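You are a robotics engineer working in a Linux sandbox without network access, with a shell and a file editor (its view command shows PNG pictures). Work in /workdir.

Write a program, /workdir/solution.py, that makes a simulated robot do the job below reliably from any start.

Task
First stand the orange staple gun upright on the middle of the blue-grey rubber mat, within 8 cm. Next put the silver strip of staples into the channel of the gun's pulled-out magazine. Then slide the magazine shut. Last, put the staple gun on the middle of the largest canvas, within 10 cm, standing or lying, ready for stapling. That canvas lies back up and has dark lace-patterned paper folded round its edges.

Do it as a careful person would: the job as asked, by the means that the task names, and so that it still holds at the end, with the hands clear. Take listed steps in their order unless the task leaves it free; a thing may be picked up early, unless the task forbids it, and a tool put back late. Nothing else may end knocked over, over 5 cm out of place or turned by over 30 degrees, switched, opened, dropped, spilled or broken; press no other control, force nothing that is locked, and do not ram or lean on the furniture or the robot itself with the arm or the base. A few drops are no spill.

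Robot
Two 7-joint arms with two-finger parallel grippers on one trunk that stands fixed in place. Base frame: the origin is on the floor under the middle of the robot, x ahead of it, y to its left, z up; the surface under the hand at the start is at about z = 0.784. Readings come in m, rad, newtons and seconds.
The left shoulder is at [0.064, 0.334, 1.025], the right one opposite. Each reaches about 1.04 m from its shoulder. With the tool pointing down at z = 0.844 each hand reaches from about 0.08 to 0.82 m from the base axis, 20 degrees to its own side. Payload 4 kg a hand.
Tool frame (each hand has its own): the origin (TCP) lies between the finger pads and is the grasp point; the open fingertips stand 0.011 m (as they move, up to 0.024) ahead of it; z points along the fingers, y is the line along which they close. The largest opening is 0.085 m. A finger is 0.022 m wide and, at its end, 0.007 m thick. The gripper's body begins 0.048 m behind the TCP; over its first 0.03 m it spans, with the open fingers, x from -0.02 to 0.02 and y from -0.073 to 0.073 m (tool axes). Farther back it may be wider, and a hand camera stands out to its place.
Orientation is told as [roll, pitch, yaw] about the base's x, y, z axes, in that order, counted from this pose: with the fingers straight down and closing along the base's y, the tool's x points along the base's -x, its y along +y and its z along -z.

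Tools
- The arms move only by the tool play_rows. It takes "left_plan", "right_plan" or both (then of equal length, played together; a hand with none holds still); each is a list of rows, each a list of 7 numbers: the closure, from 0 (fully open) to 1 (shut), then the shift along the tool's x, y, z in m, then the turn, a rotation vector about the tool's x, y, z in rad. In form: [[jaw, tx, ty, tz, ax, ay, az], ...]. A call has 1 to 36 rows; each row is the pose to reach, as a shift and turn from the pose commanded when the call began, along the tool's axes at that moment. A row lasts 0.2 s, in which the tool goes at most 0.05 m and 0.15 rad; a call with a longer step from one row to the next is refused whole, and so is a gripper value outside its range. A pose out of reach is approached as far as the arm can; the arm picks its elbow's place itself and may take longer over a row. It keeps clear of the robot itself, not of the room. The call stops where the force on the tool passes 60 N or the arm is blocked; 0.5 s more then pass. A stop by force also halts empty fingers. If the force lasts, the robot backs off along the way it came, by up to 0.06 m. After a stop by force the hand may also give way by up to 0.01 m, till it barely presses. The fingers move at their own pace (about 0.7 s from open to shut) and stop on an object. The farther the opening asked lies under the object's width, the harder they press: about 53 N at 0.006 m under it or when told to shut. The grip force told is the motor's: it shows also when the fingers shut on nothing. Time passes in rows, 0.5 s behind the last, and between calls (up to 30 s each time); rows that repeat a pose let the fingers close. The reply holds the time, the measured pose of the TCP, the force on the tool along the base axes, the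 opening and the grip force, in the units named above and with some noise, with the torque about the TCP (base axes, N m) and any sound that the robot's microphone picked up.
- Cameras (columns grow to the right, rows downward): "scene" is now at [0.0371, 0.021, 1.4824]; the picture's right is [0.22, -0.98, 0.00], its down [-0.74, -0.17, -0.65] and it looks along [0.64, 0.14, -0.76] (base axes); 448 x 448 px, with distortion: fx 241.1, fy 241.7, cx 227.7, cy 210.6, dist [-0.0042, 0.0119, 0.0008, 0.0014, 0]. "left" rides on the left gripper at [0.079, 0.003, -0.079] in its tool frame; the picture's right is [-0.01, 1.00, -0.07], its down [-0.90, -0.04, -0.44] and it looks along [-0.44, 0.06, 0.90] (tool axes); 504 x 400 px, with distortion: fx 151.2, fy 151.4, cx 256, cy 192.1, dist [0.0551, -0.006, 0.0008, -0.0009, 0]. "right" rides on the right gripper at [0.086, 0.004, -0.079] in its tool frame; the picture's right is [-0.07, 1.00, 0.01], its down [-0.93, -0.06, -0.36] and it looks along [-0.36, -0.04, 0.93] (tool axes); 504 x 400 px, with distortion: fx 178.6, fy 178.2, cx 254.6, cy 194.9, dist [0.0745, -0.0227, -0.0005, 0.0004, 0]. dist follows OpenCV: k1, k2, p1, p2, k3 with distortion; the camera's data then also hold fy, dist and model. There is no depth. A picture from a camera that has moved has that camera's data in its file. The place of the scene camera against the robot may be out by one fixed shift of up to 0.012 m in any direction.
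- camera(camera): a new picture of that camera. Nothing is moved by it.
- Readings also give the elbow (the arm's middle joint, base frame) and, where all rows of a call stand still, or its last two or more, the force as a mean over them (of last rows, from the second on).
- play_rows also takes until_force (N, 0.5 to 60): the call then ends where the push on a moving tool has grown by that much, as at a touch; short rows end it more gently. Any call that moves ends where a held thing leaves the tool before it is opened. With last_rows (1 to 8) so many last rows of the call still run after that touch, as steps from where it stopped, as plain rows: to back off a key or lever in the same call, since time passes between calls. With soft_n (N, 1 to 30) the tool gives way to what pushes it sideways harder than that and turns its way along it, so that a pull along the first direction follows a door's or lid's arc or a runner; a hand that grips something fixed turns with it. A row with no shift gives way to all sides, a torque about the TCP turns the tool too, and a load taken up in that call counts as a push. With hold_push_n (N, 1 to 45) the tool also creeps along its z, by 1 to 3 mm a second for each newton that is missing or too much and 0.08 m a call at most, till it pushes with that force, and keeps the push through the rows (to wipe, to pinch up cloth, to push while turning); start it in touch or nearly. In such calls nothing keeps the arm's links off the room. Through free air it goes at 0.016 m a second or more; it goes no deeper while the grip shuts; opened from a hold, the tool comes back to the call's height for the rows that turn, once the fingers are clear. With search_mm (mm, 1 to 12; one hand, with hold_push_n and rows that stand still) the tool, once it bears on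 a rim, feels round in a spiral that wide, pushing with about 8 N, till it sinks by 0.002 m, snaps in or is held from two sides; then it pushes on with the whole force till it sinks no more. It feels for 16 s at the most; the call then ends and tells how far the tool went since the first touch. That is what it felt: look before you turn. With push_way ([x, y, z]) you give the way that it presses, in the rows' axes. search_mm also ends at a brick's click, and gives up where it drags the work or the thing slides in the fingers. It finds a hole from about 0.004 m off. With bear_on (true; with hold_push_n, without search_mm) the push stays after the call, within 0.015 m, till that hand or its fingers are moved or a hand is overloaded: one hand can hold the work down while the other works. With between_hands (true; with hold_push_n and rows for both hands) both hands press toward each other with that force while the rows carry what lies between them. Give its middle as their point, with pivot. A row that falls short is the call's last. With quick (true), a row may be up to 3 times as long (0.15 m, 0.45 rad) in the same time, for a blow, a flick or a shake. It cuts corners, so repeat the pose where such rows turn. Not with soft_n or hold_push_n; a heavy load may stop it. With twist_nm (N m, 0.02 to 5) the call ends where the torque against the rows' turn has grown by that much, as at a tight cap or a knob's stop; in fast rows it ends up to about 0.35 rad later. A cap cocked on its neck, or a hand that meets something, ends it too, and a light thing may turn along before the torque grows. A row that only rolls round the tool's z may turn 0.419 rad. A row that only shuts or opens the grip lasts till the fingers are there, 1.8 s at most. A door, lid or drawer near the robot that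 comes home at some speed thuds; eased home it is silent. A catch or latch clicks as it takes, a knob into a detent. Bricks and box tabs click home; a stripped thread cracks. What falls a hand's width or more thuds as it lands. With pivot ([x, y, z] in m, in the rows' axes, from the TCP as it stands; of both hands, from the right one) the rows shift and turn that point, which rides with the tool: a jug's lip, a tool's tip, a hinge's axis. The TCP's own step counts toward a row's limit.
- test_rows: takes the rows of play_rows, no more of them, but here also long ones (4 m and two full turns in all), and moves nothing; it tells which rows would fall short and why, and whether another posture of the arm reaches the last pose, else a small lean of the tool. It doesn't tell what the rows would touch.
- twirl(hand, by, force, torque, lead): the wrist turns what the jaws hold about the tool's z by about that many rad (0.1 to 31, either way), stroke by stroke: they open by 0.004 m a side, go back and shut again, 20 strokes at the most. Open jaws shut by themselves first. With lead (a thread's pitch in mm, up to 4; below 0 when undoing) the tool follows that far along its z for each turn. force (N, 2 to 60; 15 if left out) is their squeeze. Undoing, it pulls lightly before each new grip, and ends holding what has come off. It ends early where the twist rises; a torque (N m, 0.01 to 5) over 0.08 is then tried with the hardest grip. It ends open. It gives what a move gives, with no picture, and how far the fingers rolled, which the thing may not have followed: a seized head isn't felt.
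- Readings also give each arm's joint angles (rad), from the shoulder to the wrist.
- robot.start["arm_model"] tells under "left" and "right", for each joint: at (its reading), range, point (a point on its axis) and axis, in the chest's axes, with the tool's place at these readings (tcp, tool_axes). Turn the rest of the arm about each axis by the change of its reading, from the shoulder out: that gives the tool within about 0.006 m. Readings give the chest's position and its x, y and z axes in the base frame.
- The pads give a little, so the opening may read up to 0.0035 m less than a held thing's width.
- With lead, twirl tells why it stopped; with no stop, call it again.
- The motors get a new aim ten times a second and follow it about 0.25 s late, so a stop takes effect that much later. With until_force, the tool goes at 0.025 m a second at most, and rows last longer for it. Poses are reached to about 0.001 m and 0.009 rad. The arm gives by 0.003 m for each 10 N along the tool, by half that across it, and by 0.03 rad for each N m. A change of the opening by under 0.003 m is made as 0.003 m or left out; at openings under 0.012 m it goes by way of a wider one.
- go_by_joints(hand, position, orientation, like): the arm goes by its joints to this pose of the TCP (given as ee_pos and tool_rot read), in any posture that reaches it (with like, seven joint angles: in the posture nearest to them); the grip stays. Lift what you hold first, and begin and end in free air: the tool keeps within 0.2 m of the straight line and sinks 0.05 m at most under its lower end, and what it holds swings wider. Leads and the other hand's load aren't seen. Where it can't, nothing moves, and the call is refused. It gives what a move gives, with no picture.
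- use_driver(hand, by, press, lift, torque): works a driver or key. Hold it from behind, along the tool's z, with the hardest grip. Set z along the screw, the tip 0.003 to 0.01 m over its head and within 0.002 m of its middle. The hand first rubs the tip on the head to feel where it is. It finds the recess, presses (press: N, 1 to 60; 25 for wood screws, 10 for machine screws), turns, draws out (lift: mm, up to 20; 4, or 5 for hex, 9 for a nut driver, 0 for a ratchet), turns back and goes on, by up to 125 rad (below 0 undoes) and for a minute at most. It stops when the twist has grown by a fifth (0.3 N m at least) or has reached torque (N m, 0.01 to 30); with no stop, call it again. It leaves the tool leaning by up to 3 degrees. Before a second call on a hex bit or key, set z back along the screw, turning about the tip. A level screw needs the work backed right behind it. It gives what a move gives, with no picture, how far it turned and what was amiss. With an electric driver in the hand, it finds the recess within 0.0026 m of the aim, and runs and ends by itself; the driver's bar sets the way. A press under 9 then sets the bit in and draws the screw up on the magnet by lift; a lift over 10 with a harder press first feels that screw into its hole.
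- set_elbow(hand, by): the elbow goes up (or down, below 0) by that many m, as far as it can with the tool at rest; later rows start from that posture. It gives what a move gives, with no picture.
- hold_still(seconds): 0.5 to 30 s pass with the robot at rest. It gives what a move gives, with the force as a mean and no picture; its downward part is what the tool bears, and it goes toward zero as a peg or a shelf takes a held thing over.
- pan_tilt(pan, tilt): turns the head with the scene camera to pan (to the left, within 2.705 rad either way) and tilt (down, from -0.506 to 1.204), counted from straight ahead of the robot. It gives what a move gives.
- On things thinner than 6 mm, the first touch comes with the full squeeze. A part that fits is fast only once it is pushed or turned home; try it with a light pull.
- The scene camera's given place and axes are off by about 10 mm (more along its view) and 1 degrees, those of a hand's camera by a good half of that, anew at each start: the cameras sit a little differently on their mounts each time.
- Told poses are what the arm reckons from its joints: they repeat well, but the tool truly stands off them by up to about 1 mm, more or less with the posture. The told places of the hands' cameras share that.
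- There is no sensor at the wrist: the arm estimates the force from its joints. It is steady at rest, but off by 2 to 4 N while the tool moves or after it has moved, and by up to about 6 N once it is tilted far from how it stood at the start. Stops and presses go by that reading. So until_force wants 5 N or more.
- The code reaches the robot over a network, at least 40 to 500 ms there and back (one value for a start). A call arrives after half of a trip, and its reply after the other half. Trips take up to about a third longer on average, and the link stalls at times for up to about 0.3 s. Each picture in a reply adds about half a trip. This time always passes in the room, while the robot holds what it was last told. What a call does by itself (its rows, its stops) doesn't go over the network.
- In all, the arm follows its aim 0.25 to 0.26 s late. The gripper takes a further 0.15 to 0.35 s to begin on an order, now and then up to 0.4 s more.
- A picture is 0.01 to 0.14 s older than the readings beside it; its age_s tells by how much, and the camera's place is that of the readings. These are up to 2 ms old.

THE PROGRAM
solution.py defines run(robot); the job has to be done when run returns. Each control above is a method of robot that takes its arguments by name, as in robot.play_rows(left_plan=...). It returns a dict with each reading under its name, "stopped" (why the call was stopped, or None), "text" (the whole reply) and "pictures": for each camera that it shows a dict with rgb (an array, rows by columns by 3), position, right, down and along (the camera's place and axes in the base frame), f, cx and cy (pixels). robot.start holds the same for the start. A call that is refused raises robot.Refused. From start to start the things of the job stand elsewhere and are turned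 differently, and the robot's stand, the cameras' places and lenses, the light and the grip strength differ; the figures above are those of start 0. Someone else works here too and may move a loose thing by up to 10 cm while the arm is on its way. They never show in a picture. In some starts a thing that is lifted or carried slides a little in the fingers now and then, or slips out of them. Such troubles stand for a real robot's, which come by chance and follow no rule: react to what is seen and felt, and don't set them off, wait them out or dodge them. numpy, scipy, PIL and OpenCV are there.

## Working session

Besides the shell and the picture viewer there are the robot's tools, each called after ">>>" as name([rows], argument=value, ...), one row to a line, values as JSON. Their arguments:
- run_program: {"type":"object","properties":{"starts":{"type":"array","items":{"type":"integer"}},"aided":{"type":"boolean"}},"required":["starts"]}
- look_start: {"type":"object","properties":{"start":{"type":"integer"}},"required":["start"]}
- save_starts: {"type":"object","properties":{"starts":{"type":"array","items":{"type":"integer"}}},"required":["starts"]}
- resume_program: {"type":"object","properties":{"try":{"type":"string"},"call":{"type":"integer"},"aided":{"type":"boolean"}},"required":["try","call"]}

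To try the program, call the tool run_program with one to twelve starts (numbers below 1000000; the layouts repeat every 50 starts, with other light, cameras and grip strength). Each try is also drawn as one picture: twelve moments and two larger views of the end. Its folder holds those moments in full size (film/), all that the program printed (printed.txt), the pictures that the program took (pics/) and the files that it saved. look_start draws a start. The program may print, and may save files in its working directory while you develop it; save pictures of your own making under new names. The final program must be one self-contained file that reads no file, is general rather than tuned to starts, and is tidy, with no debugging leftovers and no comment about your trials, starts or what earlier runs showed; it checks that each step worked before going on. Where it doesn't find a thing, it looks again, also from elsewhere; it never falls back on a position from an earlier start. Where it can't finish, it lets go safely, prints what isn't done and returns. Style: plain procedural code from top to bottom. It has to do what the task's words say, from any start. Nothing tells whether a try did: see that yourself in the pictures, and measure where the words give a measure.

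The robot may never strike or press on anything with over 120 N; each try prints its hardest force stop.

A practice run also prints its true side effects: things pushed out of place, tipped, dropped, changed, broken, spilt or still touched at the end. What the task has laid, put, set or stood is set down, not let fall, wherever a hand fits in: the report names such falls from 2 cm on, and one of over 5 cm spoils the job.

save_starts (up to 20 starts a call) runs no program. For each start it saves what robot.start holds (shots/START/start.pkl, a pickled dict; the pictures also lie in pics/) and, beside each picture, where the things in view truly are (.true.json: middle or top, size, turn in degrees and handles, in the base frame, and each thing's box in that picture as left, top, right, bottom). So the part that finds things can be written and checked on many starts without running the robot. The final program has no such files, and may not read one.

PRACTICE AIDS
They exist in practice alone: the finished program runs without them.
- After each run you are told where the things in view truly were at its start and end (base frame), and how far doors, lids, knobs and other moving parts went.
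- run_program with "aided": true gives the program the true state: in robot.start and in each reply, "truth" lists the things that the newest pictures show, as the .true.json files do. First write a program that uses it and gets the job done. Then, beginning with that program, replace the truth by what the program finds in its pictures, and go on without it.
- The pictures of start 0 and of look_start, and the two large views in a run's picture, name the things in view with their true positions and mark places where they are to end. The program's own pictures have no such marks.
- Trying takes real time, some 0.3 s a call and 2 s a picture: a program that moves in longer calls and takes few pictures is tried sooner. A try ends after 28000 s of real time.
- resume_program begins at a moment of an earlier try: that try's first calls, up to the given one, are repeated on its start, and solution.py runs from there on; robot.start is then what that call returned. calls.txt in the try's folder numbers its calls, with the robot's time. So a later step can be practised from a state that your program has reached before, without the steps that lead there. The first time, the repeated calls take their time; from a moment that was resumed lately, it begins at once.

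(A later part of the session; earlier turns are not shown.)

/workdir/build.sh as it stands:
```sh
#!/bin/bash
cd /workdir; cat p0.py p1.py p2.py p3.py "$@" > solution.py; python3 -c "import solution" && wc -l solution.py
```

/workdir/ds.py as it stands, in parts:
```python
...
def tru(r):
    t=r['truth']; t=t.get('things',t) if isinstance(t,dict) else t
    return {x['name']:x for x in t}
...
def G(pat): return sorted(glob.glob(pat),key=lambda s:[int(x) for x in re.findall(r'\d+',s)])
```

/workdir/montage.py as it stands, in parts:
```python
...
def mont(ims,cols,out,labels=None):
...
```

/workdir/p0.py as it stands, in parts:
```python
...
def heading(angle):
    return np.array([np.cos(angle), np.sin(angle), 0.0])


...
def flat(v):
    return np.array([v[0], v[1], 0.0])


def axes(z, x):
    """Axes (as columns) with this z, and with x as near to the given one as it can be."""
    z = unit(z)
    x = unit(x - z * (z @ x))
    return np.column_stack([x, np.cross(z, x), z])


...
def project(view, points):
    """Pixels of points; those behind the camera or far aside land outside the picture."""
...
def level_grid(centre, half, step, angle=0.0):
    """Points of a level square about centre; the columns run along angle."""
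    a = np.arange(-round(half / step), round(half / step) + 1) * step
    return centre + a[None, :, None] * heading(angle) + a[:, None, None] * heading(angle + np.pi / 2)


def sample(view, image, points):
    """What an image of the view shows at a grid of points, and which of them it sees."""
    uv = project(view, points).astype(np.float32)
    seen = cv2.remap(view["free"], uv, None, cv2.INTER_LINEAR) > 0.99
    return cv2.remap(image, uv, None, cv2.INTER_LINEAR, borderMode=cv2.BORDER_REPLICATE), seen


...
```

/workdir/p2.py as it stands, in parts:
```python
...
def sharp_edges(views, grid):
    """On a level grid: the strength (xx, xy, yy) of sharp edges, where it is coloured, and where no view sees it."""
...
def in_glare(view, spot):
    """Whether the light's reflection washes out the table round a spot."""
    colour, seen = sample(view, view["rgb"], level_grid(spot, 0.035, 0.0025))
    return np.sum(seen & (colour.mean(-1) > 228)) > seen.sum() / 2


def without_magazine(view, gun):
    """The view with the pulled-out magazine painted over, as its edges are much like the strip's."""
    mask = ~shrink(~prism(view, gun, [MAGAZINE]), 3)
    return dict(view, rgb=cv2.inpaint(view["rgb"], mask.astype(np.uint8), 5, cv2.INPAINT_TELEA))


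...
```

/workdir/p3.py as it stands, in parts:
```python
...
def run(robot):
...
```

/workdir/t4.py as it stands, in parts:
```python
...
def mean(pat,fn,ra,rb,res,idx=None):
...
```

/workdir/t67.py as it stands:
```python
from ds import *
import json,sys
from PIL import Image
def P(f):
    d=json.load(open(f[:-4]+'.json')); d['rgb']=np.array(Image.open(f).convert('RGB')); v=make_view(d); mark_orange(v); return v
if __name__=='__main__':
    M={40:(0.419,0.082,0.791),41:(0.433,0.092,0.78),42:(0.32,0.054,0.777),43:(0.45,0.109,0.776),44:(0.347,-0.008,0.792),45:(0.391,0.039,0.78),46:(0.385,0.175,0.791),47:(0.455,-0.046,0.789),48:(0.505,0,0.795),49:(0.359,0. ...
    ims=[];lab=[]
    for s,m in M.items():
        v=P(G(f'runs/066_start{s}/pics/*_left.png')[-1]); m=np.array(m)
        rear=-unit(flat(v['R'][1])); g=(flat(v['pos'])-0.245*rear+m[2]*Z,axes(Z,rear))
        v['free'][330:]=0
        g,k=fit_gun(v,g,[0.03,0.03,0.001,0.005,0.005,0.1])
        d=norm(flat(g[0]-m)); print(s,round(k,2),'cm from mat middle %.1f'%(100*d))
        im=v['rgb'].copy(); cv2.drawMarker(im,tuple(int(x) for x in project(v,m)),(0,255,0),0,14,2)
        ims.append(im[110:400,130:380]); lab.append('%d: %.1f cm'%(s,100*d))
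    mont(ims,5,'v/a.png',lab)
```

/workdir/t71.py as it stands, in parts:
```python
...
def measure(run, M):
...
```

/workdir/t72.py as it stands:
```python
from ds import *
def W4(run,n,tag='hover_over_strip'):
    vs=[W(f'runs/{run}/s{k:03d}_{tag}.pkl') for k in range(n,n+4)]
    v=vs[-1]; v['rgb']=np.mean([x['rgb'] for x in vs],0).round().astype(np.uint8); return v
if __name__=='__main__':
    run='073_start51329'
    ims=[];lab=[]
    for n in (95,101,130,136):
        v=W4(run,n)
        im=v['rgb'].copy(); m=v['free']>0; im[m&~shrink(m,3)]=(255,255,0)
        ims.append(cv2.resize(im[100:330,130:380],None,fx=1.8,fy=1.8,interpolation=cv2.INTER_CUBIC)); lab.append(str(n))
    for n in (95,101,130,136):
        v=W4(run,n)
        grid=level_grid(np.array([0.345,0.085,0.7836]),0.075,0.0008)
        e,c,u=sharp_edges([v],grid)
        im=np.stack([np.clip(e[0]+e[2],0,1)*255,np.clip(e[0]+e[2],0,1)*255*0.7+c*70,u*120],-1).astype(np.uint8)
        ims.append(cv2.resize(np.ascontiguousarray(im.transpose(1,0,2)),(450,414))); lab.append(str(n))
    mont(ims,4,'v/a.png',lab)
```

```bash
cd /workdir && cat > t75.py <<'EOF'
from t67 import *
import sys
def groups(run):
    fs=G(f'runs/{run}/pics/*_left.png'); out=[]
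    for f in fs:
        n=int(os.path.basename(f).split('_')[0])
        if out and out[-1][-1][0]==n-1: out[-1].append((n,f))
        else: out.append([(n,f)])
    res=[]
    for g in out:
        if len(g)==4:
            vs=[P(f) for _,f in g]; v=vs[-1]; v['rgb']=np.mean([x['rgb'] for x in vs],0).round().astype(np.uint8); res.append((g[0][0],v))
    return res
if __name__=='__main__':
    c=np.array(eval(sys.argv[2]))
    ims=[];lab=[]
    for n,v in groups(sys.argv[1])[:int(sys.argv[3])]:
        col,seen=sample(v,v['rgb'],level_grid(c,0.035,0.0025)); g=col.mean(-1)
        im=v['rgb'].copy(); cv2.circle(im,tuple(int(x) for x in project(v,c)),2,(255,0,0),-1)
        ims.append(im[90:330,140:370]); lab.append('%d h%.2f %d'%(n,v['pos'][2]-c[2],np.median(g[g>90]) if (g>90).any() else 0))
    mont(ims,7,'v/a.png',lab)
EOF
python3 t75.py 075_start52029 0.346,0.085,0.7836 21
```

```text
(no output)
```

View /workdir/v/a.png

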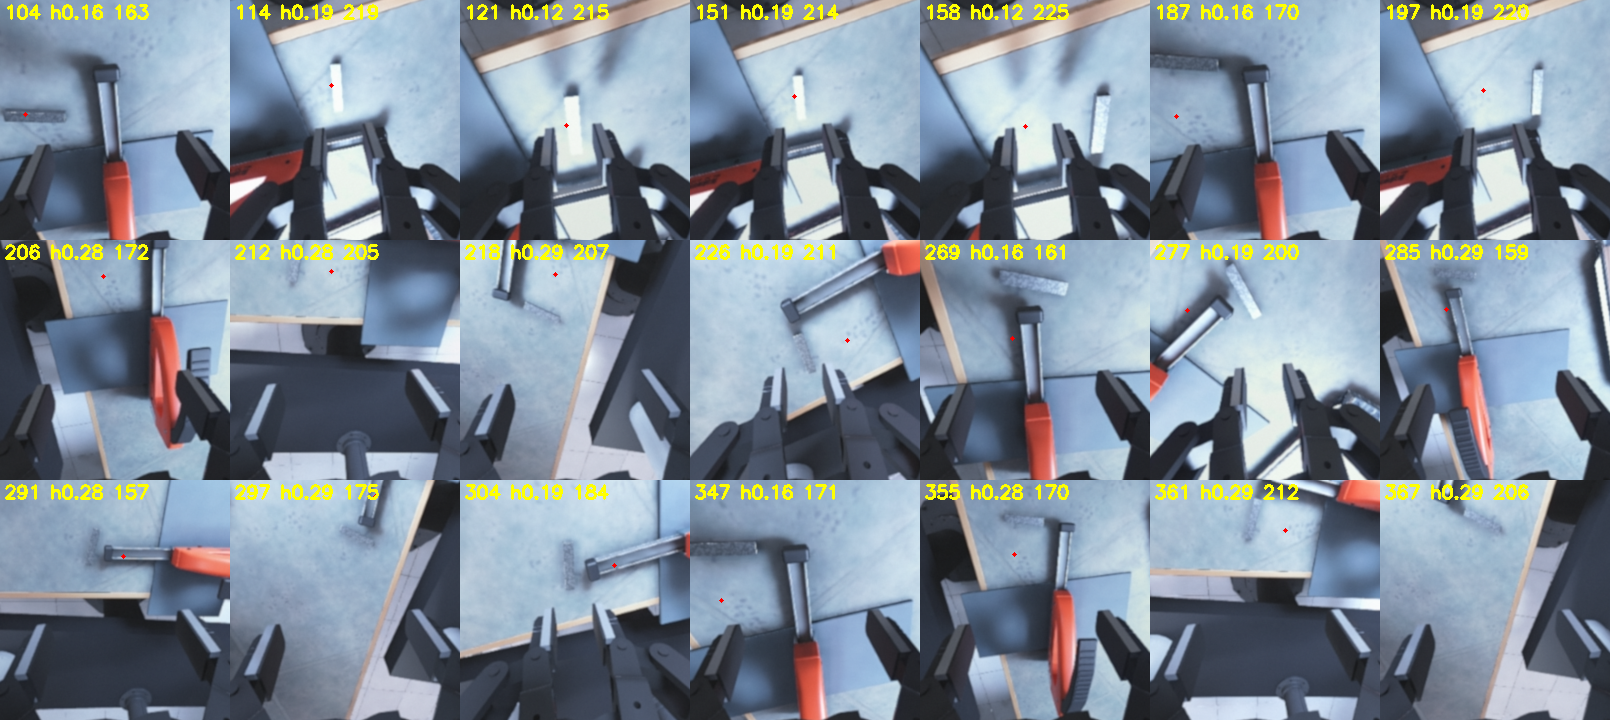

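```bash
cd /workdir && ./build.sh dbg.py
```

```text
1440 solution.py
```

>>> run_program(starts=[52029,53029,53079], aided=true)

```text
start 52029: the program ran to its end; ended at 402 s after 266 calls; force stops 0; side effects: none; picture: runs/076_start52029/film.png
truly, at the start (base frame, m): staple gun middle [0.574, -0.244, 0.79], turned 168.0 degrees; iron rest top [0.395, -0.041, 0.781], turned -88.0 degrees; strip of staples middle [0.346, 0.085, 0.779], turned -99.0 degrees; staple channel top [0.509, -0.102, 0.793], turned 168.0 degrees; staple magazine middle [0.512, -0.085, 0.793], slid to 0.0949 (shut 0.0, open 0.095); large canvas middle [0.768, 0.074, 0.784], turned -162.0 degrees; silicone iron rest middle [0.395, -0.041, 0.778], turned -88.0 degrees; staple gun lever middle [0.65, -0.233, 0.788], turned to -0.0 degrees (shut 0.0, open 27.0); black lace paper middle [0.767, 0.071, 0.78], its own corners [[0.848, 0.261, 0.792], [0.578, 0.161, 0.797], [0.671, -0.12, 0.776], [0.944, -0.028, 0.794]], 87% lying open
truly, at the end (base frame, m): staple gun middle [0.757, 0.064, 0.836], turned -35.0 degrees; iron rest top [0.395, -0.041, 0.781], turned -88.0 degrees; strip of staples middle [15.668, -29.939, -100.001], turned 0.0 degrees; staple channel top [0.787, 0.106, 0.78], turned -35.0 degrees; staple magazine middle [0.796, 0.12, 0.784], slid to 0.0 (shut 0.0, open 0.095); large canvas middle [0.768, 0.074, 0.784], turned -162.0 degrees; staple box middle [0.57, 0.575, 0.785], turned -142.0 degrees; staple lifter middle [0.633, 0.484, 0.786], turned 17.0 degrees; pine offcut middle [0.544, 0.7, 0.785], turned 30.0 degrees; silicone iron rest middle [0.395, -0.041, 0.778], turned -88.0 degrees; sanding block middle [0.57, 0.813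, 0.79], turned -1.0 degrees
truly, parts that move: staple magazine slides from 0 (shut) to 95 (open) mm: 94.9 at the start, -0 to 95 on the way, 0 at the end; staple gun lever turns from 0 (shut) to 27 (open) degrees: -0 at the start, -0 to -0 on the way, -0 at the end

start 53029: the program ran to its end; ended at 413 s after 230 calls; force stops 0; side effects: none; picture: runs/076_start53029/film.png
truly, at the start (base frame, m): staple gun middle [0.574, -0.244, 0.79], turned 168.0 degrees; iron rest top [0.395, -0.041, 0.781], turned -88.0 degrees; strip of staples middle [0.346, 0.085, 0.779], turned -99.0 degrees; staple channel top [0.509, -0.102, 0.793], turned 168.0 degrees; staple magazine middle [0.512, -0.085, 0.793], slid to 0.0949 (shut 0.0, open 0.095); large canvas middle [0.768, 0.074, 0.784], turned -162.0 degrees; silicone iron rest middle [0.395, -0.041, 0.778], turned -88.0 degrees; staple gun lever middle [0.65, -0.233, 0.788], turned to -0.0 degrees (shut 0.0, open 27.0)
truly, at the end (base frame, m): staple gun middle [0.757, 0.067, 0.836], turned -34.0 degrees; iron rest top [0.395, -0.042, 0.781], turned -88.0 degrees; strip of staples middle [15.669, -29.939, -100.001], turned 180.0 degrees; staple channel top [0.786, 0.11, 0.78], turned -34.0 degrees; staple magazine middle [0.795, 0.124, 0.784], slid to 0.0 (shut 0.0, open 0.095); large canvas middle [0.768, 0.074, 0.784], turned -162.0 degrees; staple box middle [0.57, 0.575, 0.785], turned -142.0 degrees; staple lifter middle [0.633, 0.484, 0.786], turned 17.0 degrees; pine offcut middle [0.544, 0.7, 0.785], turned 30.0 degrees; silicone iron rest middle [0.395, -0.042, 0.778], turned -88.0 degrees; sanding block middle [0.57, 0.813, 0.79], turned -1.0 degrees
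truly, parts that move: staple magazine slides from 0 (shut) to 95 (open) mm: 94.9 at the start, -0 to 94.9 on the way, 0 at the end; staple gun lever turns from 0 (shut) to 27 (open) degrees: -0 at the start, -0 to -0 on the way, -0 at the end

start 53079: the program ran to its end; ended at 332 s after 195 calls; force stops 0; side effects: none; picture: runs/076_start53079/film.png
truly, at the start (base frame, m): staple gun middle [0.574, -0.244, 0.79], turned 168.0 degrees; iron rest top [0.395, -0.041, 0.781], turned -88.0 degrees; strip of staples middle [0.346, 0.085, 0.779], turned -99.0 degrees; staple channel top [0.509, -0.102, 0.793], turned 168.0 degrees; staple magazine middle [0.512, -0.085, 0.793], slid to 0.0949 (shut 0.0, open 0.095); large canvas middle [0.768, 0.074, 0.784], turned -162.0 degrees; silicone iron rest middle [0.395, -0.041, 0.778], turned -88.0 degrees; staple gun lever middle [0.65, -0.233, 0.788], turned to -0.0 degrees (shut 0.0, open 27.0)
truly, at the end (base frame, m): staple gun middle [0.759, 0.067, 0.836], turned -35.0 degrees; iron rest top [0.395, -0.042, 0.781], turned -88.0 degrees; strip of staples middle [15.669, -29.939, -100.001], turned 180.0 degrees; staple channel top [0.789, 0.108, 0.78], turned -35.0 degrees; staple magazine middle [0.799, 0.122, 0.784], slid to 0.0 (shut 0.0, open 0.095); large canvas middle [0.768, 0.074, 0.784], turned -162.0 degrees; staple box middle [0.57, 0.575, 0.785], turned -142.0 degrees; staple lifter middle [0.633, 0.484, 0.786], turned 17.0 degrees; pine offcut middle [0.544, 0.7, 0.785], turned 30.0 degrees; silicone iron rest middle [0.395, -0.042, 0.778], turned -88.0 degrees; sanding block middle [0.57, 0.813, 0.79], turned -1.0 degrees
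truly, parts that move: staple magazine slides from 0 (shut) to 95 (open) mm: 94.9 at the start, -0 to 94.9 on the way, 0 at the end; staple gun lever turns from 0 (shut) to 27 (open) degrees: -0 at the start, -0 to -0 on the way, -0 at the end
```

```bash
cd /workdir && for d in runs/076_*; do echo == $d; awk '/^   [0-9]+ /{n=$1} /find_strips|Setback|place_on_mat/{print n, $0}' $d/printed.txt | sed 's/ 0.78[0-9]*\]/]/g; s/hover_over_strip.find_strips/hov/' | cut -c1-200; done
```

```text
== runs/076_start52029
39 > do_job/find_strips (([0.3464 0.0868] 3.0020 0.7640) ([0.7688 0.2272] 0.4887 0.3587) ([ 0.518  -0.0512 ] 3.0718 0.3262) ([0.374  0.064 ] 1.8151 0.3216) ([0.3188 0.0652] 1.3963 0.2432) ([0.2252 0.4
42 > do_job/place_on_mat ([ 0.424  -0.07   ] rpy[ 0.  0. 90.]) 0.2s
95 > hov (([0.3416 0.086 ] 2.9671 0.9504)) 2.7s
101 > hov (([0.332  0.0876] 2.9671 0.8739)) 2.7s
126 > hov (([0.3368 0.086 ] 2.9671 0.8878)) 2.7s
132 > hov (([0.3184 0.0836] 0.0000 0.0390)) 2.7s
152 > find_strip/find_strips (([0.3164 0.1712] 3.0020 0.9060) ([0.278  0.038 ] 3.0020 0.4004) ([0.2408 0.026 ] 0.4189 0.3437) ([0.2384 0.122 ] 0.0000 0.3259) ([0.2336 0.188 ] 0.0698 0.3250) ([0.4064 0
159 > hov (([0.3156 0.1704] 3.0020 0.9433)) 2.7s
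165 > hov (([0.3116 0.1704] 3.0369 0.8804)) 2.7s
== runs/076_start53029
39 > do_job/find_strips (([0.3464 0.0856 0.784 ] 3.0020 0.8587) ([ 0.5168 -0.05    0.784 ] 0.0698 0.3318) ([0.374 0.064] 1.8151 0.3134) ([0.5924 0.328  0.784 ] 1.2566 0.2905) ([0.698  0.4972 0.784 ] 0
42 > do_job/place_on_mat ([ 0.424 -0.07  ] rpy[ 0.  0. 90.]) 0.2s
95 > hov (([0.3392 0.0864 0.784 ] 2.9671 0.9105)) 2.7s
101 > hov (([0.3344 0.0872 0.784 ] 2.9671 0.7819)) 2.7s
125 > hov (([0.34   0.0856 0.784 ] 2.9671 0.8500)) 2.6s
131 > hov (([0.3328 0.0872 0.784 ] 2.9322 0.7494)) 2.7s
== runs/076_start53079
39 > do_job/find_strips (([0.3464 0.0856] 3.0020 0.6904) ([ 0.518  -0.0488 ] 0.1396 0.2979) ([0.374  0.064 ] 1.8151 0.2692) ([0.6788 0.4912] 0.3491 0.1852) ([0.7736 0.364 ] 2.6529 0.1588) ([0.7244 0.5
42 > do_job/place_on_mat ([ 0.424  -0.07   ] rpy[ 0.  0. 90.]) 0.2s
95 > hov (([0.3464 0.0848] 3.0020 1.1529)) 2.7s
101 > hov (([0.3416 0.0856] 3.0020 1.0189)) 2.7s
```

```bash
cd /workdir && cat > t76.py <<'EOF'
from t72 import *
from multiprocessing import Pool
def job(run):
    out=[]; n=None; gun=None
    for l in open(f'runs/{run}/printed.txt'):
        m=re.match(r'\s+(\d+) pic',l)
        if m: n=int(m[1])
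        m=re.match(r'> \S*centre_on_channel \(\(\[(.*?)\] rpy\[(.*?)\]',l)
        if m: gun=np.array(m[1].split(),float),axes(Z,heading(np.radians(float(m[2].split()[2]))))
        m=re.match(r'> hover_over_strip/find_strips \(\(\[(.*?)\] (\S+) (\S+?)\)',l)
        if m and n and gun:
            p=np.array(m[1].split(),float)
            try: v=W4(run,n-3)
            except Exception: continue
            if 'truth' not in v['r']: continue
            T=tru(v['r']).get('strip of staples'); t=None
            if T: t=np.array(T['centre'])
            elif int(run.split('start')[1])%50==29 and len(out)<2: t=np.array([0.346,0.085,0.779])
            c=flat(v['tcp'])+p[2]*Z
            grid=level_grid(c,0.075,0.0008)
            e,col,un=sharp_edges([without_magazine(v,gun)],grid)
            out.append(dict(run=run,n=n-3,h=round(v['tcp'][2]-p[2],2),score=float(m[3]),p=p,a=float(m[2]),t=t,c=c,maps=(e.astype(np.float32),col.astype(np.float32),un),way=v['tool'][:,0],glare=in_glare(v,c),im=sample(v,v['rgb'],grid)[0]))
    return out
if __name__=='__main__':
    runs=[r[5:] for r in G('runs/0[4-7]*') if glob.glob(r+'/*hover*')]
    with Pool(2) as P: R=sum(P.map(job,runs),[])
    pickle.dump(R,open('hov.pkl','wb'))
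    K=[r for r in R if r['t'] is not None and norm(flat(r['t']-r['c']))<0.025]
    print(len(R),len(K),sum(r['t'] is None for r in R))
    for r in K: r['e']=1000*(r['p']-r['t'])@flat(r['way'])
    for h in (0.11,0.04): print(h,np.percentile([r['e'] for r in K if r['h']==h],[0,5,25,50,75,95,100]))
    for r in K:
        if abs(r['e'])>5: print(r['run'],r['n'],r['h'],r['score'],round(r['e'],1),r['glare'],end=' | ')
EOF
python3 t76.py
```

```text
370 325 6
0.11 [-4.7053 -2.2589 -0.4108  0.3997  3.2169  8.1    20.9607]
0.04 [-4.4133 -1.72   -0.3684  0.3603  4.0282 14.3137 27.4206]
050_start259 206 0.04 0.7416 9.9 False | 054_start7415 126 0.04 1.0379 6.0 False | 054_start7622 91 0.11 1.0889 5.2 False | 054_start7622 97 0.04 1.1098 5.2 False | 054_start8037 97 0.04 0.7682 5.2 False | 058_start20510 86 0.04 0.6061 6.0 False | 058_start20510 125 0.04 1.0104 6.4 False | 058_start20510 309 0.11 1.2684 5.0 False | 058_start20510 315 0.04 1.0686 6.7 False | 058_start20510 343 0.04 1.0637 6.7 False | 058_start20510 535 0.04 0.9561 6.2 False | 058_start20510 573 0.04 0.4406 10.5 False | 060_start20304 194 0.04 1.0371 8.2 False | 060_start20304 257 0.11 0.7879 7.6 False | 060_start20304 298 0.11 0.8708 8.1 False | 060_start20304 341 0.11 0.7743 8.1 False | 060_start20304 415 0.11 0.8174 8.1 False | 060_start20304 453 0.11 0.7669 8.7 False | 061_start20304 92 0.04 1.0451 8.3 False | 062_start20304 94 0.04 0.8146 7.6 False | 062_start20304 117 0.11 1.1726 5.8 False | 062_start20304 123 0.04 0.86 15.6 False | 063_start30929 92 0.11 0.8403 6.9 False | 063_start30929 98 0.04 0.7769 15.1 False | 063_start30929 126 0.11 0.9073 7.0 False | 063_start30929 132 0.04 0.7849 12.6 False | 064_start32236 94 0.04 1.1052 9.7 False | 064_start32338 88 0.11 1.0801 5.1 False | 065_start34317 91 0.11 1.0856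 5.9 False | 065_start35037 239 0.04 0.8806 6.0 False | 065_start35037 375 0.04 0.6815 6.5 False | 065_start35037 457 0.04 1.0753 5.1 False | 073_start51329 95 0.11 0.7858 13.0 True | 073_start51329 101 0.04 0.4781 17.0 True | 073_start51329 130 0.11 0.523 15.9 True | 073_start51329 136 0.04 0.5165 27.4 True | 073_start51329 163 0.11 0.6169 13.9 True | 073_start51329 169 0.04 0.5222 26.1 True | 073_start51329 302 0.11 0.7172 16.9 True | 073_start51329 308 0.04 0.3823 16.9 True | 073_start51329 335 0.11 0.6537 16.5 True | 073_start51329 341 0.04 0.366 14.7 True | 073_start51329 429 0.11 0.6333 21.0 True | 073_start51329 435 0.04 0.3998 18.6 True | 076_start52029 98 0.04 0.8739 14.2 False | 076_start52029 123 0.11 0.8878 8.4 False | 076_start53029 92 0.11 0.9105 6.9 False | 076_start53029 98 0.04 0.7819 11.8 False | 076_start53029 122 0.11 0.85 6.2 False | 076_start53029 128 0.04 0.7494 13.6 False | 
```

```bash
cd /workdir && cat build.sh && ./build.sh && md5sum solution.py && wc -l solution.py && cat t71.py && cat t76.py
```

```text
#!/bin/bash
cd /workdir; cat p0.py p1.py p2.py p3.py "$@" > solution.py; python3 -c "import solution" && wc -l solution.py
1372 solution.py
3d0cb69cbe2732187952f36f87a9d9a5  solution.py
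1372 solution.py
from t67 import *
import sys
def measure(run, M):
    ims=[];lab=[]
    for s,m in M.items():
        v=P(G(f'runs/{run}_start{s}/pics/*_left.png')[-1]); m=np.array(m)
        rear=-unit(flat(v['R'][1])); g=(flat(v['pos'])-0.245*rear+m[2]*Z,axes(Z,rear))
        v['free'][310:]=0
        g,k=fit_gun(v,g,[0.03,0.03,0.001,0.005,0.005,0.1])
        d=norm(flat(g[0]-m)); print(s,round(k,2),'%.1f cm'%(100*d),end='; ')
        im=v['rgb'].copy(); cv2.drawMarker(im,tuple(int(x) for x in project(v,m)),(0,255,0),0,14,2)
        ims.append(im[110:400,130:380]); lab.append('%d: %.1f cm'%(s,100*d))
    mont(ims,6,'v/a.png',lab)
if __name__=='__main__':
    measure('071',{50041:(0.433,0.092,0.78),50102:(0.438,0.076,0.779),50153:(0.414,-0.015,0.791),50208:(0.39,0.089,0.781),50261:(0.456,-0.032,0.791),50314:(0.349,-0.02,0.79),50369:(0.456,0.073,0.781),50425:(0.444,0.007,0.789),50478:(0.461,-0.003,0.793),50533:(0.475,0.029,0.777),50588:(0.454,0.108,0.791),50644:(0.347,-0.008,0.792)})
from t72 import *
from multiprocessing import Pool
def job(run):
    out=[]; n=None; gun=None
    for l in open(f'runs/{run}/printed.txt'):
        m=re.match(r'\s+(\d+) pic',l)
        if m: n=int(m[1])
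        m=re.match(r'> \S*centre_on_channel \(\(\[(.*?)\] rpy\[(.*?)\]',l)
        if m: gun=np.array(m[1].split(),float),axes(Z,heading(np.radians(float(m[2].split()[2]))))
        m=re.match(r'> hover_over_strip/find_strips \(\(\[(.*?)\] (\S+) (\S+?)\)',l)
        if m and n and gun:
            p=np.array(m[1].split(),float)
            try: v=W4(run,n-3)
            except Exception: continue
            if 'truth' not in v['r']: continue
            T=tru(v['r']).get('strip of staples'); t=None
            if T: t=np.array(T['centre'])
            elif int(run.split('start')[1])%50==29 and len(out)<2: t=np.array([0.346,0.085,0.779])
            c=flat(v['tcp'])+p[2]*Z
            grid=level_grid(c,0.075,0.0008)
            e,col,un=sharp_edges([without_magazine(v,gun)],grid)
            out.append(dict(run=run,n=n-3,h=round(v['tcp'][2]-p[2],2),score=float(m[3]),p=p,a=float(m[2]),t=t,c=c,maps=(e.astype(np.float32),col.astype(np.float32),un),way=v['tool'][:,0],glare=in_glare(v,c),im=sample(v,v['rgb'],grid)[0]))
    return out
if __name__=='__main__':
    runs=[r[5:] for r in G('runs/0[4-7]*') if glob.glob(r+'/*hover*')]
    with Pool(2) as P: R=sum(P.map(job,runs),[])
    pickle.dump(R,open('hov.pkl','wb'))
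    K=[r for r in R if r['t'] is not None and norm(flat(r['t']-r['c']))<0.025]
    print(len(R),len(K),sum(r['t'] is None for r in R))
    for r in K: r['e']=1000*(r['p']-r['t'])@flat(r['way'])
    for h in (0.11,0.04): print(h,np.percentile([r['e'] for r in K if r['h']==h],[0,5,25,50,75,95,100]))
    for r in K:
        if abs(r['e'])>5: print(r['run'],r['n'],r['h'],r['score'],round(r['e'],1),r['glare'],end=' | ')
```

```bash
cd /workdir && cat p2.py
```

```text
# ---------------------------------------------------------------- finding the mat, the canvas and the strip
# Edges are (half length, half width, 1 or -1 as the colour gets warmer or cooler outward).
# Warmth is a weighted sum of the logarithms of red, green and blue.

MAT = SimpleNamespace(name="mat", height=0.006, edges=[(0.155, 0.075, 1)], warmth=[1.0, 0.0, -1.0], least=0.48)
CANVAS = SimpleNamespace(name="canvas", height=0.014, edges=[(0.113, 0.113, 1), (0.147, 0.147, -1)],
                         warmth=[1.9, -2.2, 0.0], least=0.42)
WALL_TOP = 0.011
CHANNEL_END = 0.192
STRIP_HEIGHT = 0.008


def slopes(image):
    return [cv2.Sobel(image, -1, dx, 1 - dx, scale=1 / 8) for dx in (1, 0)]


def line_kernel(size, step, start, end):
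    """Filter that averages along a line whose ends are given from the kernel's middle."""
    kernel = np.zeros((size, size), np.uint8)
    a, b = (tuple(int(round(16 * (k / step + size // 2))) for k in p[:2]) for p in (start, end))
    cv2.line(kernel, a, b, 255, 1, cv2.LINE_AA, 4)
    return kernel.astype(np.float32) / kernel.sum()


def sides(half_length, half_width, angle):
    """(outward normal, start, end) of a rectangle's sides about its middle, the long ones first."""
    a, b = heading(angle), heading(angle + np.pi / 2)
    return [(s * n, s * n * out - along, s * n * out + along)
            for n, out, along in ((b, half_width, a * half_length), (a, half_length, b * half_width)) for s in (1, -1)]


def correlate(image, kernel):
    return cv2.filter2D(image.astype(np.float32), -1, kernel.astype(np.float32), borderType=cv2.BORDER_CONSTANT)


def edge_directions(image, sigma):
    """The image's slopes, each about 1 long where there is an edge at all."""
    slope = np.array(slopes(blur(image, sigma)))
    return slope / np.hypot(norm(slope, axis=0), 0.015)


def either_way(v):
    """A level direction with its angle doubled, which is the same for its opposite."""
    return [v[0] ** 2 - v[1] ** 2, 2 * v[0] * v[1]]


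def find_rectangle(views, thing, centre, reach):
    """The likeliest place of the mat or the canvas within reach of centre, as (middle, angle, score)."""
    step = 0.004
    radius = max(np.hypot(a, b) for a, b, _ in thing.edges) + 3 * step
    grid = level_grid(centre, reach + radius, step)
    total, count = 0.0, 0.0
    for view in views:
        colour, seen = sample(view, blur(log_colour(view), 1.0), grid)
        seen = shrink(seen & (sample(view, view["to_orange"], grid)[0] > 0), 5)
        warmer, brighter = edge_directions(colour @ thing.warmth, 1.2), edge_directions(colour.mean(-1), 0.8)
        total = total + seen * np.array([*2 * warmer, *either_way(brighter)]) / 3
        count = count + seen
    field = total / np.maximum(count, 1)
    allowed = (norm(grid - centre, axis=-1) < reach).astype(np.uint8)
    best = (centre, 0.0, -1.0)
    for angle in np.radians(np.arange(0, 180, 2)):
        lines = [([*sign * n[:2], *either_way(n)], norm(p - q), line_kernel(2 * int(radius / step) + 1, step, p, q))
                 for a, b, sign in thing.edges for n, p, q in sides(a, b, angle)]
        score = sum(correlate(field[k], sum(way[k] * length * line for way, length, line in lines)) for k in range(4))
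        _, top, _, (col, row) = cv2.minMaxLoc(score / sum(line[1] for line in lines), allowed)
        best = max(best, (grid[row, col], angle, top), key=lambda found: found[2])
    return best


def sharp_edges(views, grid):
    """On a level grid: the strength (xx, xy, yy) of sharp edges, where it is coloured, and where no view sees it."""
    step = norm(grid[0, 1] - grid[0, 0])
    total, weights = 0.0, 0.0
    for view in views:
        colour, seen = sample(view, log_colour(view), grid)
        grey, seen = colour.mean(-1), shrink(seen, 5)
        gx, gy = slopes((blur(grey, 0.0007 / step) - 0.9 * blur(grey, 0.0025 / step)) * 0.001 / step)
        size = np.hypot(gx, gy)
        floor = max(0.008, 5 * np.median(size[seen])) if seen.any() else 1.0
        edges = np.array([gx * gx, gx * gy, gy * gy]) / (size ** 2 + floor ** 2)
        weight = seen * (0.25 / norm(grid - view["pos"], axis=-1)) ** 3
        coloured = np.ptp(colour - np.median(log_colour(view)[view["free"] > 0], 0), axis=-1) > 0.5
        total = total + weight * np.array([*edges, coloured])
        weights = weights + weight
    mean = total / (weights + 0.05)
    return mean[:3], mean[3], weights == 0


def strip_scores(edges, coloured, unseen, step, angle):
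    """How much each place looks like a speckled grey bar of the strip's size that lies by itself at this angle."""
    a, b = heading(angle), heading(angle + np.pi / 2)
    across, lengthwise = (np.tensordot([n[0] ** 2, 2 * n[0] * n[1], n[1] ** 2], edges, 1) for n in (b, a))

    def mean_on(image, *lines):
        kernels = [line_kernel(2 * int(0.055 / step) + 1, 1000 * step, u0 * a + w0 * b, u1 * a + w1 * b)
                   for u0, w0, u1, w1 in lines]
        return correlate(image, np.mean(kernels, 0))

    flanks = mean_on(across, (-30, 5.6, 30, 5.6), (-30, -5.6, 30, -5.6))
    ends = np.minimum(*(mean_on(lengthwise, (u, -5.6, u, 5.6)) for u in (-30, 30)))
    speckle = mean_on(lengthwise, *((-27, w, 27, w) for w in (-3, 0, 3)))
    streak = mean_on(across, (-27, 0, 27, 0))
    beyond = np.max([mean_on(across + 0.4 * unseen, (u, w, u + 16, w)) for u in (-52, 36) for w in (-5.6, 5.6)], 0)
    beside = mean_on(across + lengthwise, (-30, 18, 30, 18), (-30, -18, 30, -18))
    tint = mean_on(coloured, *((-27, w, 27, w) for w in (-4, 0, 4)))
    return 1.45 * flanks + 0.6 * ends + 1.5 * speckle - 0.9 * streak - 1.2 * beyond - 1.5 * beside - 1.5 * tint


def find_strips(views, centre, half, count=1):
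    """The likeliest places of the strip about centre, each as (middle of its top, angle, score)."""
    step = 0.0012 if half > 0.1 else 0.0008
    angles = np.radians(np.arange(0, 180, 4 if half > 0.1 else 2))
    grid = level_grid(centre, half + 0.055, step)
    maps = sharp_edges(views, grid)
    scores = np.array([strip_scores(*maps, step, angle) for angle in angles])
    best = scores.max(0)
    best[np.abs(grid - centre).max(-1) > half] = -1
    found = []
    for _ in range(count):
        _, top, _, (col, row) = cv2.minMaxLoc(best)
        found.append((grid[row, col], angles[scores[:, row, col].argmax()], top))
        cv2.circle(best, (col, row), int(0.035 / step), -1, -1)
    return found


def in_glare(view, spot):
    """Whether the light's reflection washes out the table round a spot."""
    colour, seen = sample(view, view["rgb"], level_grid(spot, 0.035, 0.0025))
    return np.sum(seen & (colour.mean(-1) > 228)) > seen.sum() / 2


def without_magazine(view, gun):
    """The view with the pulled-out magazine painted over, as its edges are much like the strip's."""
    mask = ~shrink(~prism(view, gun, [MAGAZINE]), 3)
    return dict(view, rgb=cv2.inpaint(view["rgb"], mask.astype(np.uint8), 5, cv2.INPAINT_TELEA))


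def band(view, pose, start, end, height, across):
    """Brightness on a level band along a pose's x: the rows run across it, the columns are 1 mm apart."""
    u, w = np.meshgrid(np.arange(start, end, 0.001), across)
    return sample(view, log_colour(view).mean(-1), at(pose, np.stack([u, w, 0 * u + height], -1)))


def centre_on_channel(view, gun, reach, swing):
    """The gun's pose, shifted and swung so that the bright wall tops and the dark cap line up, and a score."""
    step = 0.0001
    across = np.arange(-300, 301) * step
    shifts = np.arange(-reach, reach, step)
    best = (gun, -9.0)
    for angle in np.arange(-swing, swing + 1e-4, 0.004):
        frame = axes(Z, turn(angle * Z) @ gun[1][:, 0])
        pose = at(gun, [0.17, 0, 0]) - 0.17 * frame[:, 0], frame
        grey, seen = band(view, pose, 0.112, 0.186, WALL_TOP, across)
        ridge = gaussian_filter(grey, (4, 1.5)) - gaussian_filter(grey, (15, 1.5))
        walls = (np.tanh(ridge / 0.12) * seen).sum(1) / (seen.sum(1) + 8)
        grey, seen = band(view, pose, 0.193, 0.202, 0.02, across)
        cap = (np.tanh(gaussian_filter(grey, (5, 1), (1, 0)) / 0.02) * seen).mean(1)
        score = sum(np.interp(shifts + side * 0.0078, across, walls)
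                    + 0.5 * side * np.interp(shifts + side * 0.0117, across, cap) for side in (1, -1))
        if score.max() > best[1]:
            best = (pose[0] + shifts[score.argmax()] * frame[:, 1], frame), score.max()
    return best


def channel_end(view, gun):
    """How far behind the gun's middle the bright wall tops end at the cap."""
    across = np.arange(-0.02, 0.0201, 0.0005)
    grey, _ = band(view, gun, 0.095, 0.21, 0.02, across)
    ridge = np.tanh((gaussian_filter(grey, (0.8, 1)) - gaussian_filter(grey, (3, 1))) / 0.12)
    walls = sum(ridge[np.abs(across - side * 0.00725) < 0.001].max(0) for side in (1, -1))
    return 0.095 + 0.001 * np.cumsum(walls - 0.75).argmax()


def speckle_in_channel(view, gun):
    """How speckled the channel's middle is from wall to wall: staples are, its bare floor is not."""
    grey, _ = band(view, gun, 0.118, 0.184, WALL_TOP, np.arange(-0.004, 0.0041, 0.0005))
    fine = gaussian_filter(grey, (1, 0.5)) - gaussian_filter(grey, (1, 2.5))
    return min(np.median(np.abs(half)) for half in np.array_split(fine, 2))


def find_clutter(views, centre):
    """Points about centre where the views show something that is unlike the table top."""
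    grid = level_grid(centre, 0.3, 0.005)
    votes, count = 0, 0
    for view in views:
        colour, seen = sample(view, blur(log_colour(view), 1.5), grid)
        if seen.any():
            change = colour - np.median(colour[seen], 0)
            votes = votes + (seen & ((change.mean(-1) < -0.6) | (np.ptp(change, axis=-1) > 0.6)))
            count = count + seen
    return grid[shrink(votes > 0.6 * count, 2)]
```

```bash
cd /workdir && python3 -c "
from t71 import measure
measure('075',{52029:(0.395,-0.041,0.781),52050:(0.451,0.163,0.789),52101:(0.398,-0.001,0.779),52154:(0.353,-0.088,0.791),52206:(0.531,-0.123,0.789),52259:(0.468,0.03,0.784),52310:(0.347,-0.011,0.785),52363:(0.46,0.191,0.777),52415:(0.406,0.082,0.78),52467:(0.375,0.029,0.787),52518:(0.368,-0.038,0.782),52571:(0.428,0.104,0.793)})"
```

```text
52029 0.51 3.2 cm; 52050 0.46 1.2 cm; 52101 0.53 0.5 cm; 52154 0.62 3.2 cm; 52206 0.87 1.6 cm; 52259 0.95 2.1 cm; 52310 0.85 5.3 cm; 52363 0.66 2.1 cm; 52415 0.34 1.1 cm; 52467 0.87 2.0 cm; 52518 0.51 2.5 cm; 52571 0.95 2.6 cm; 
```

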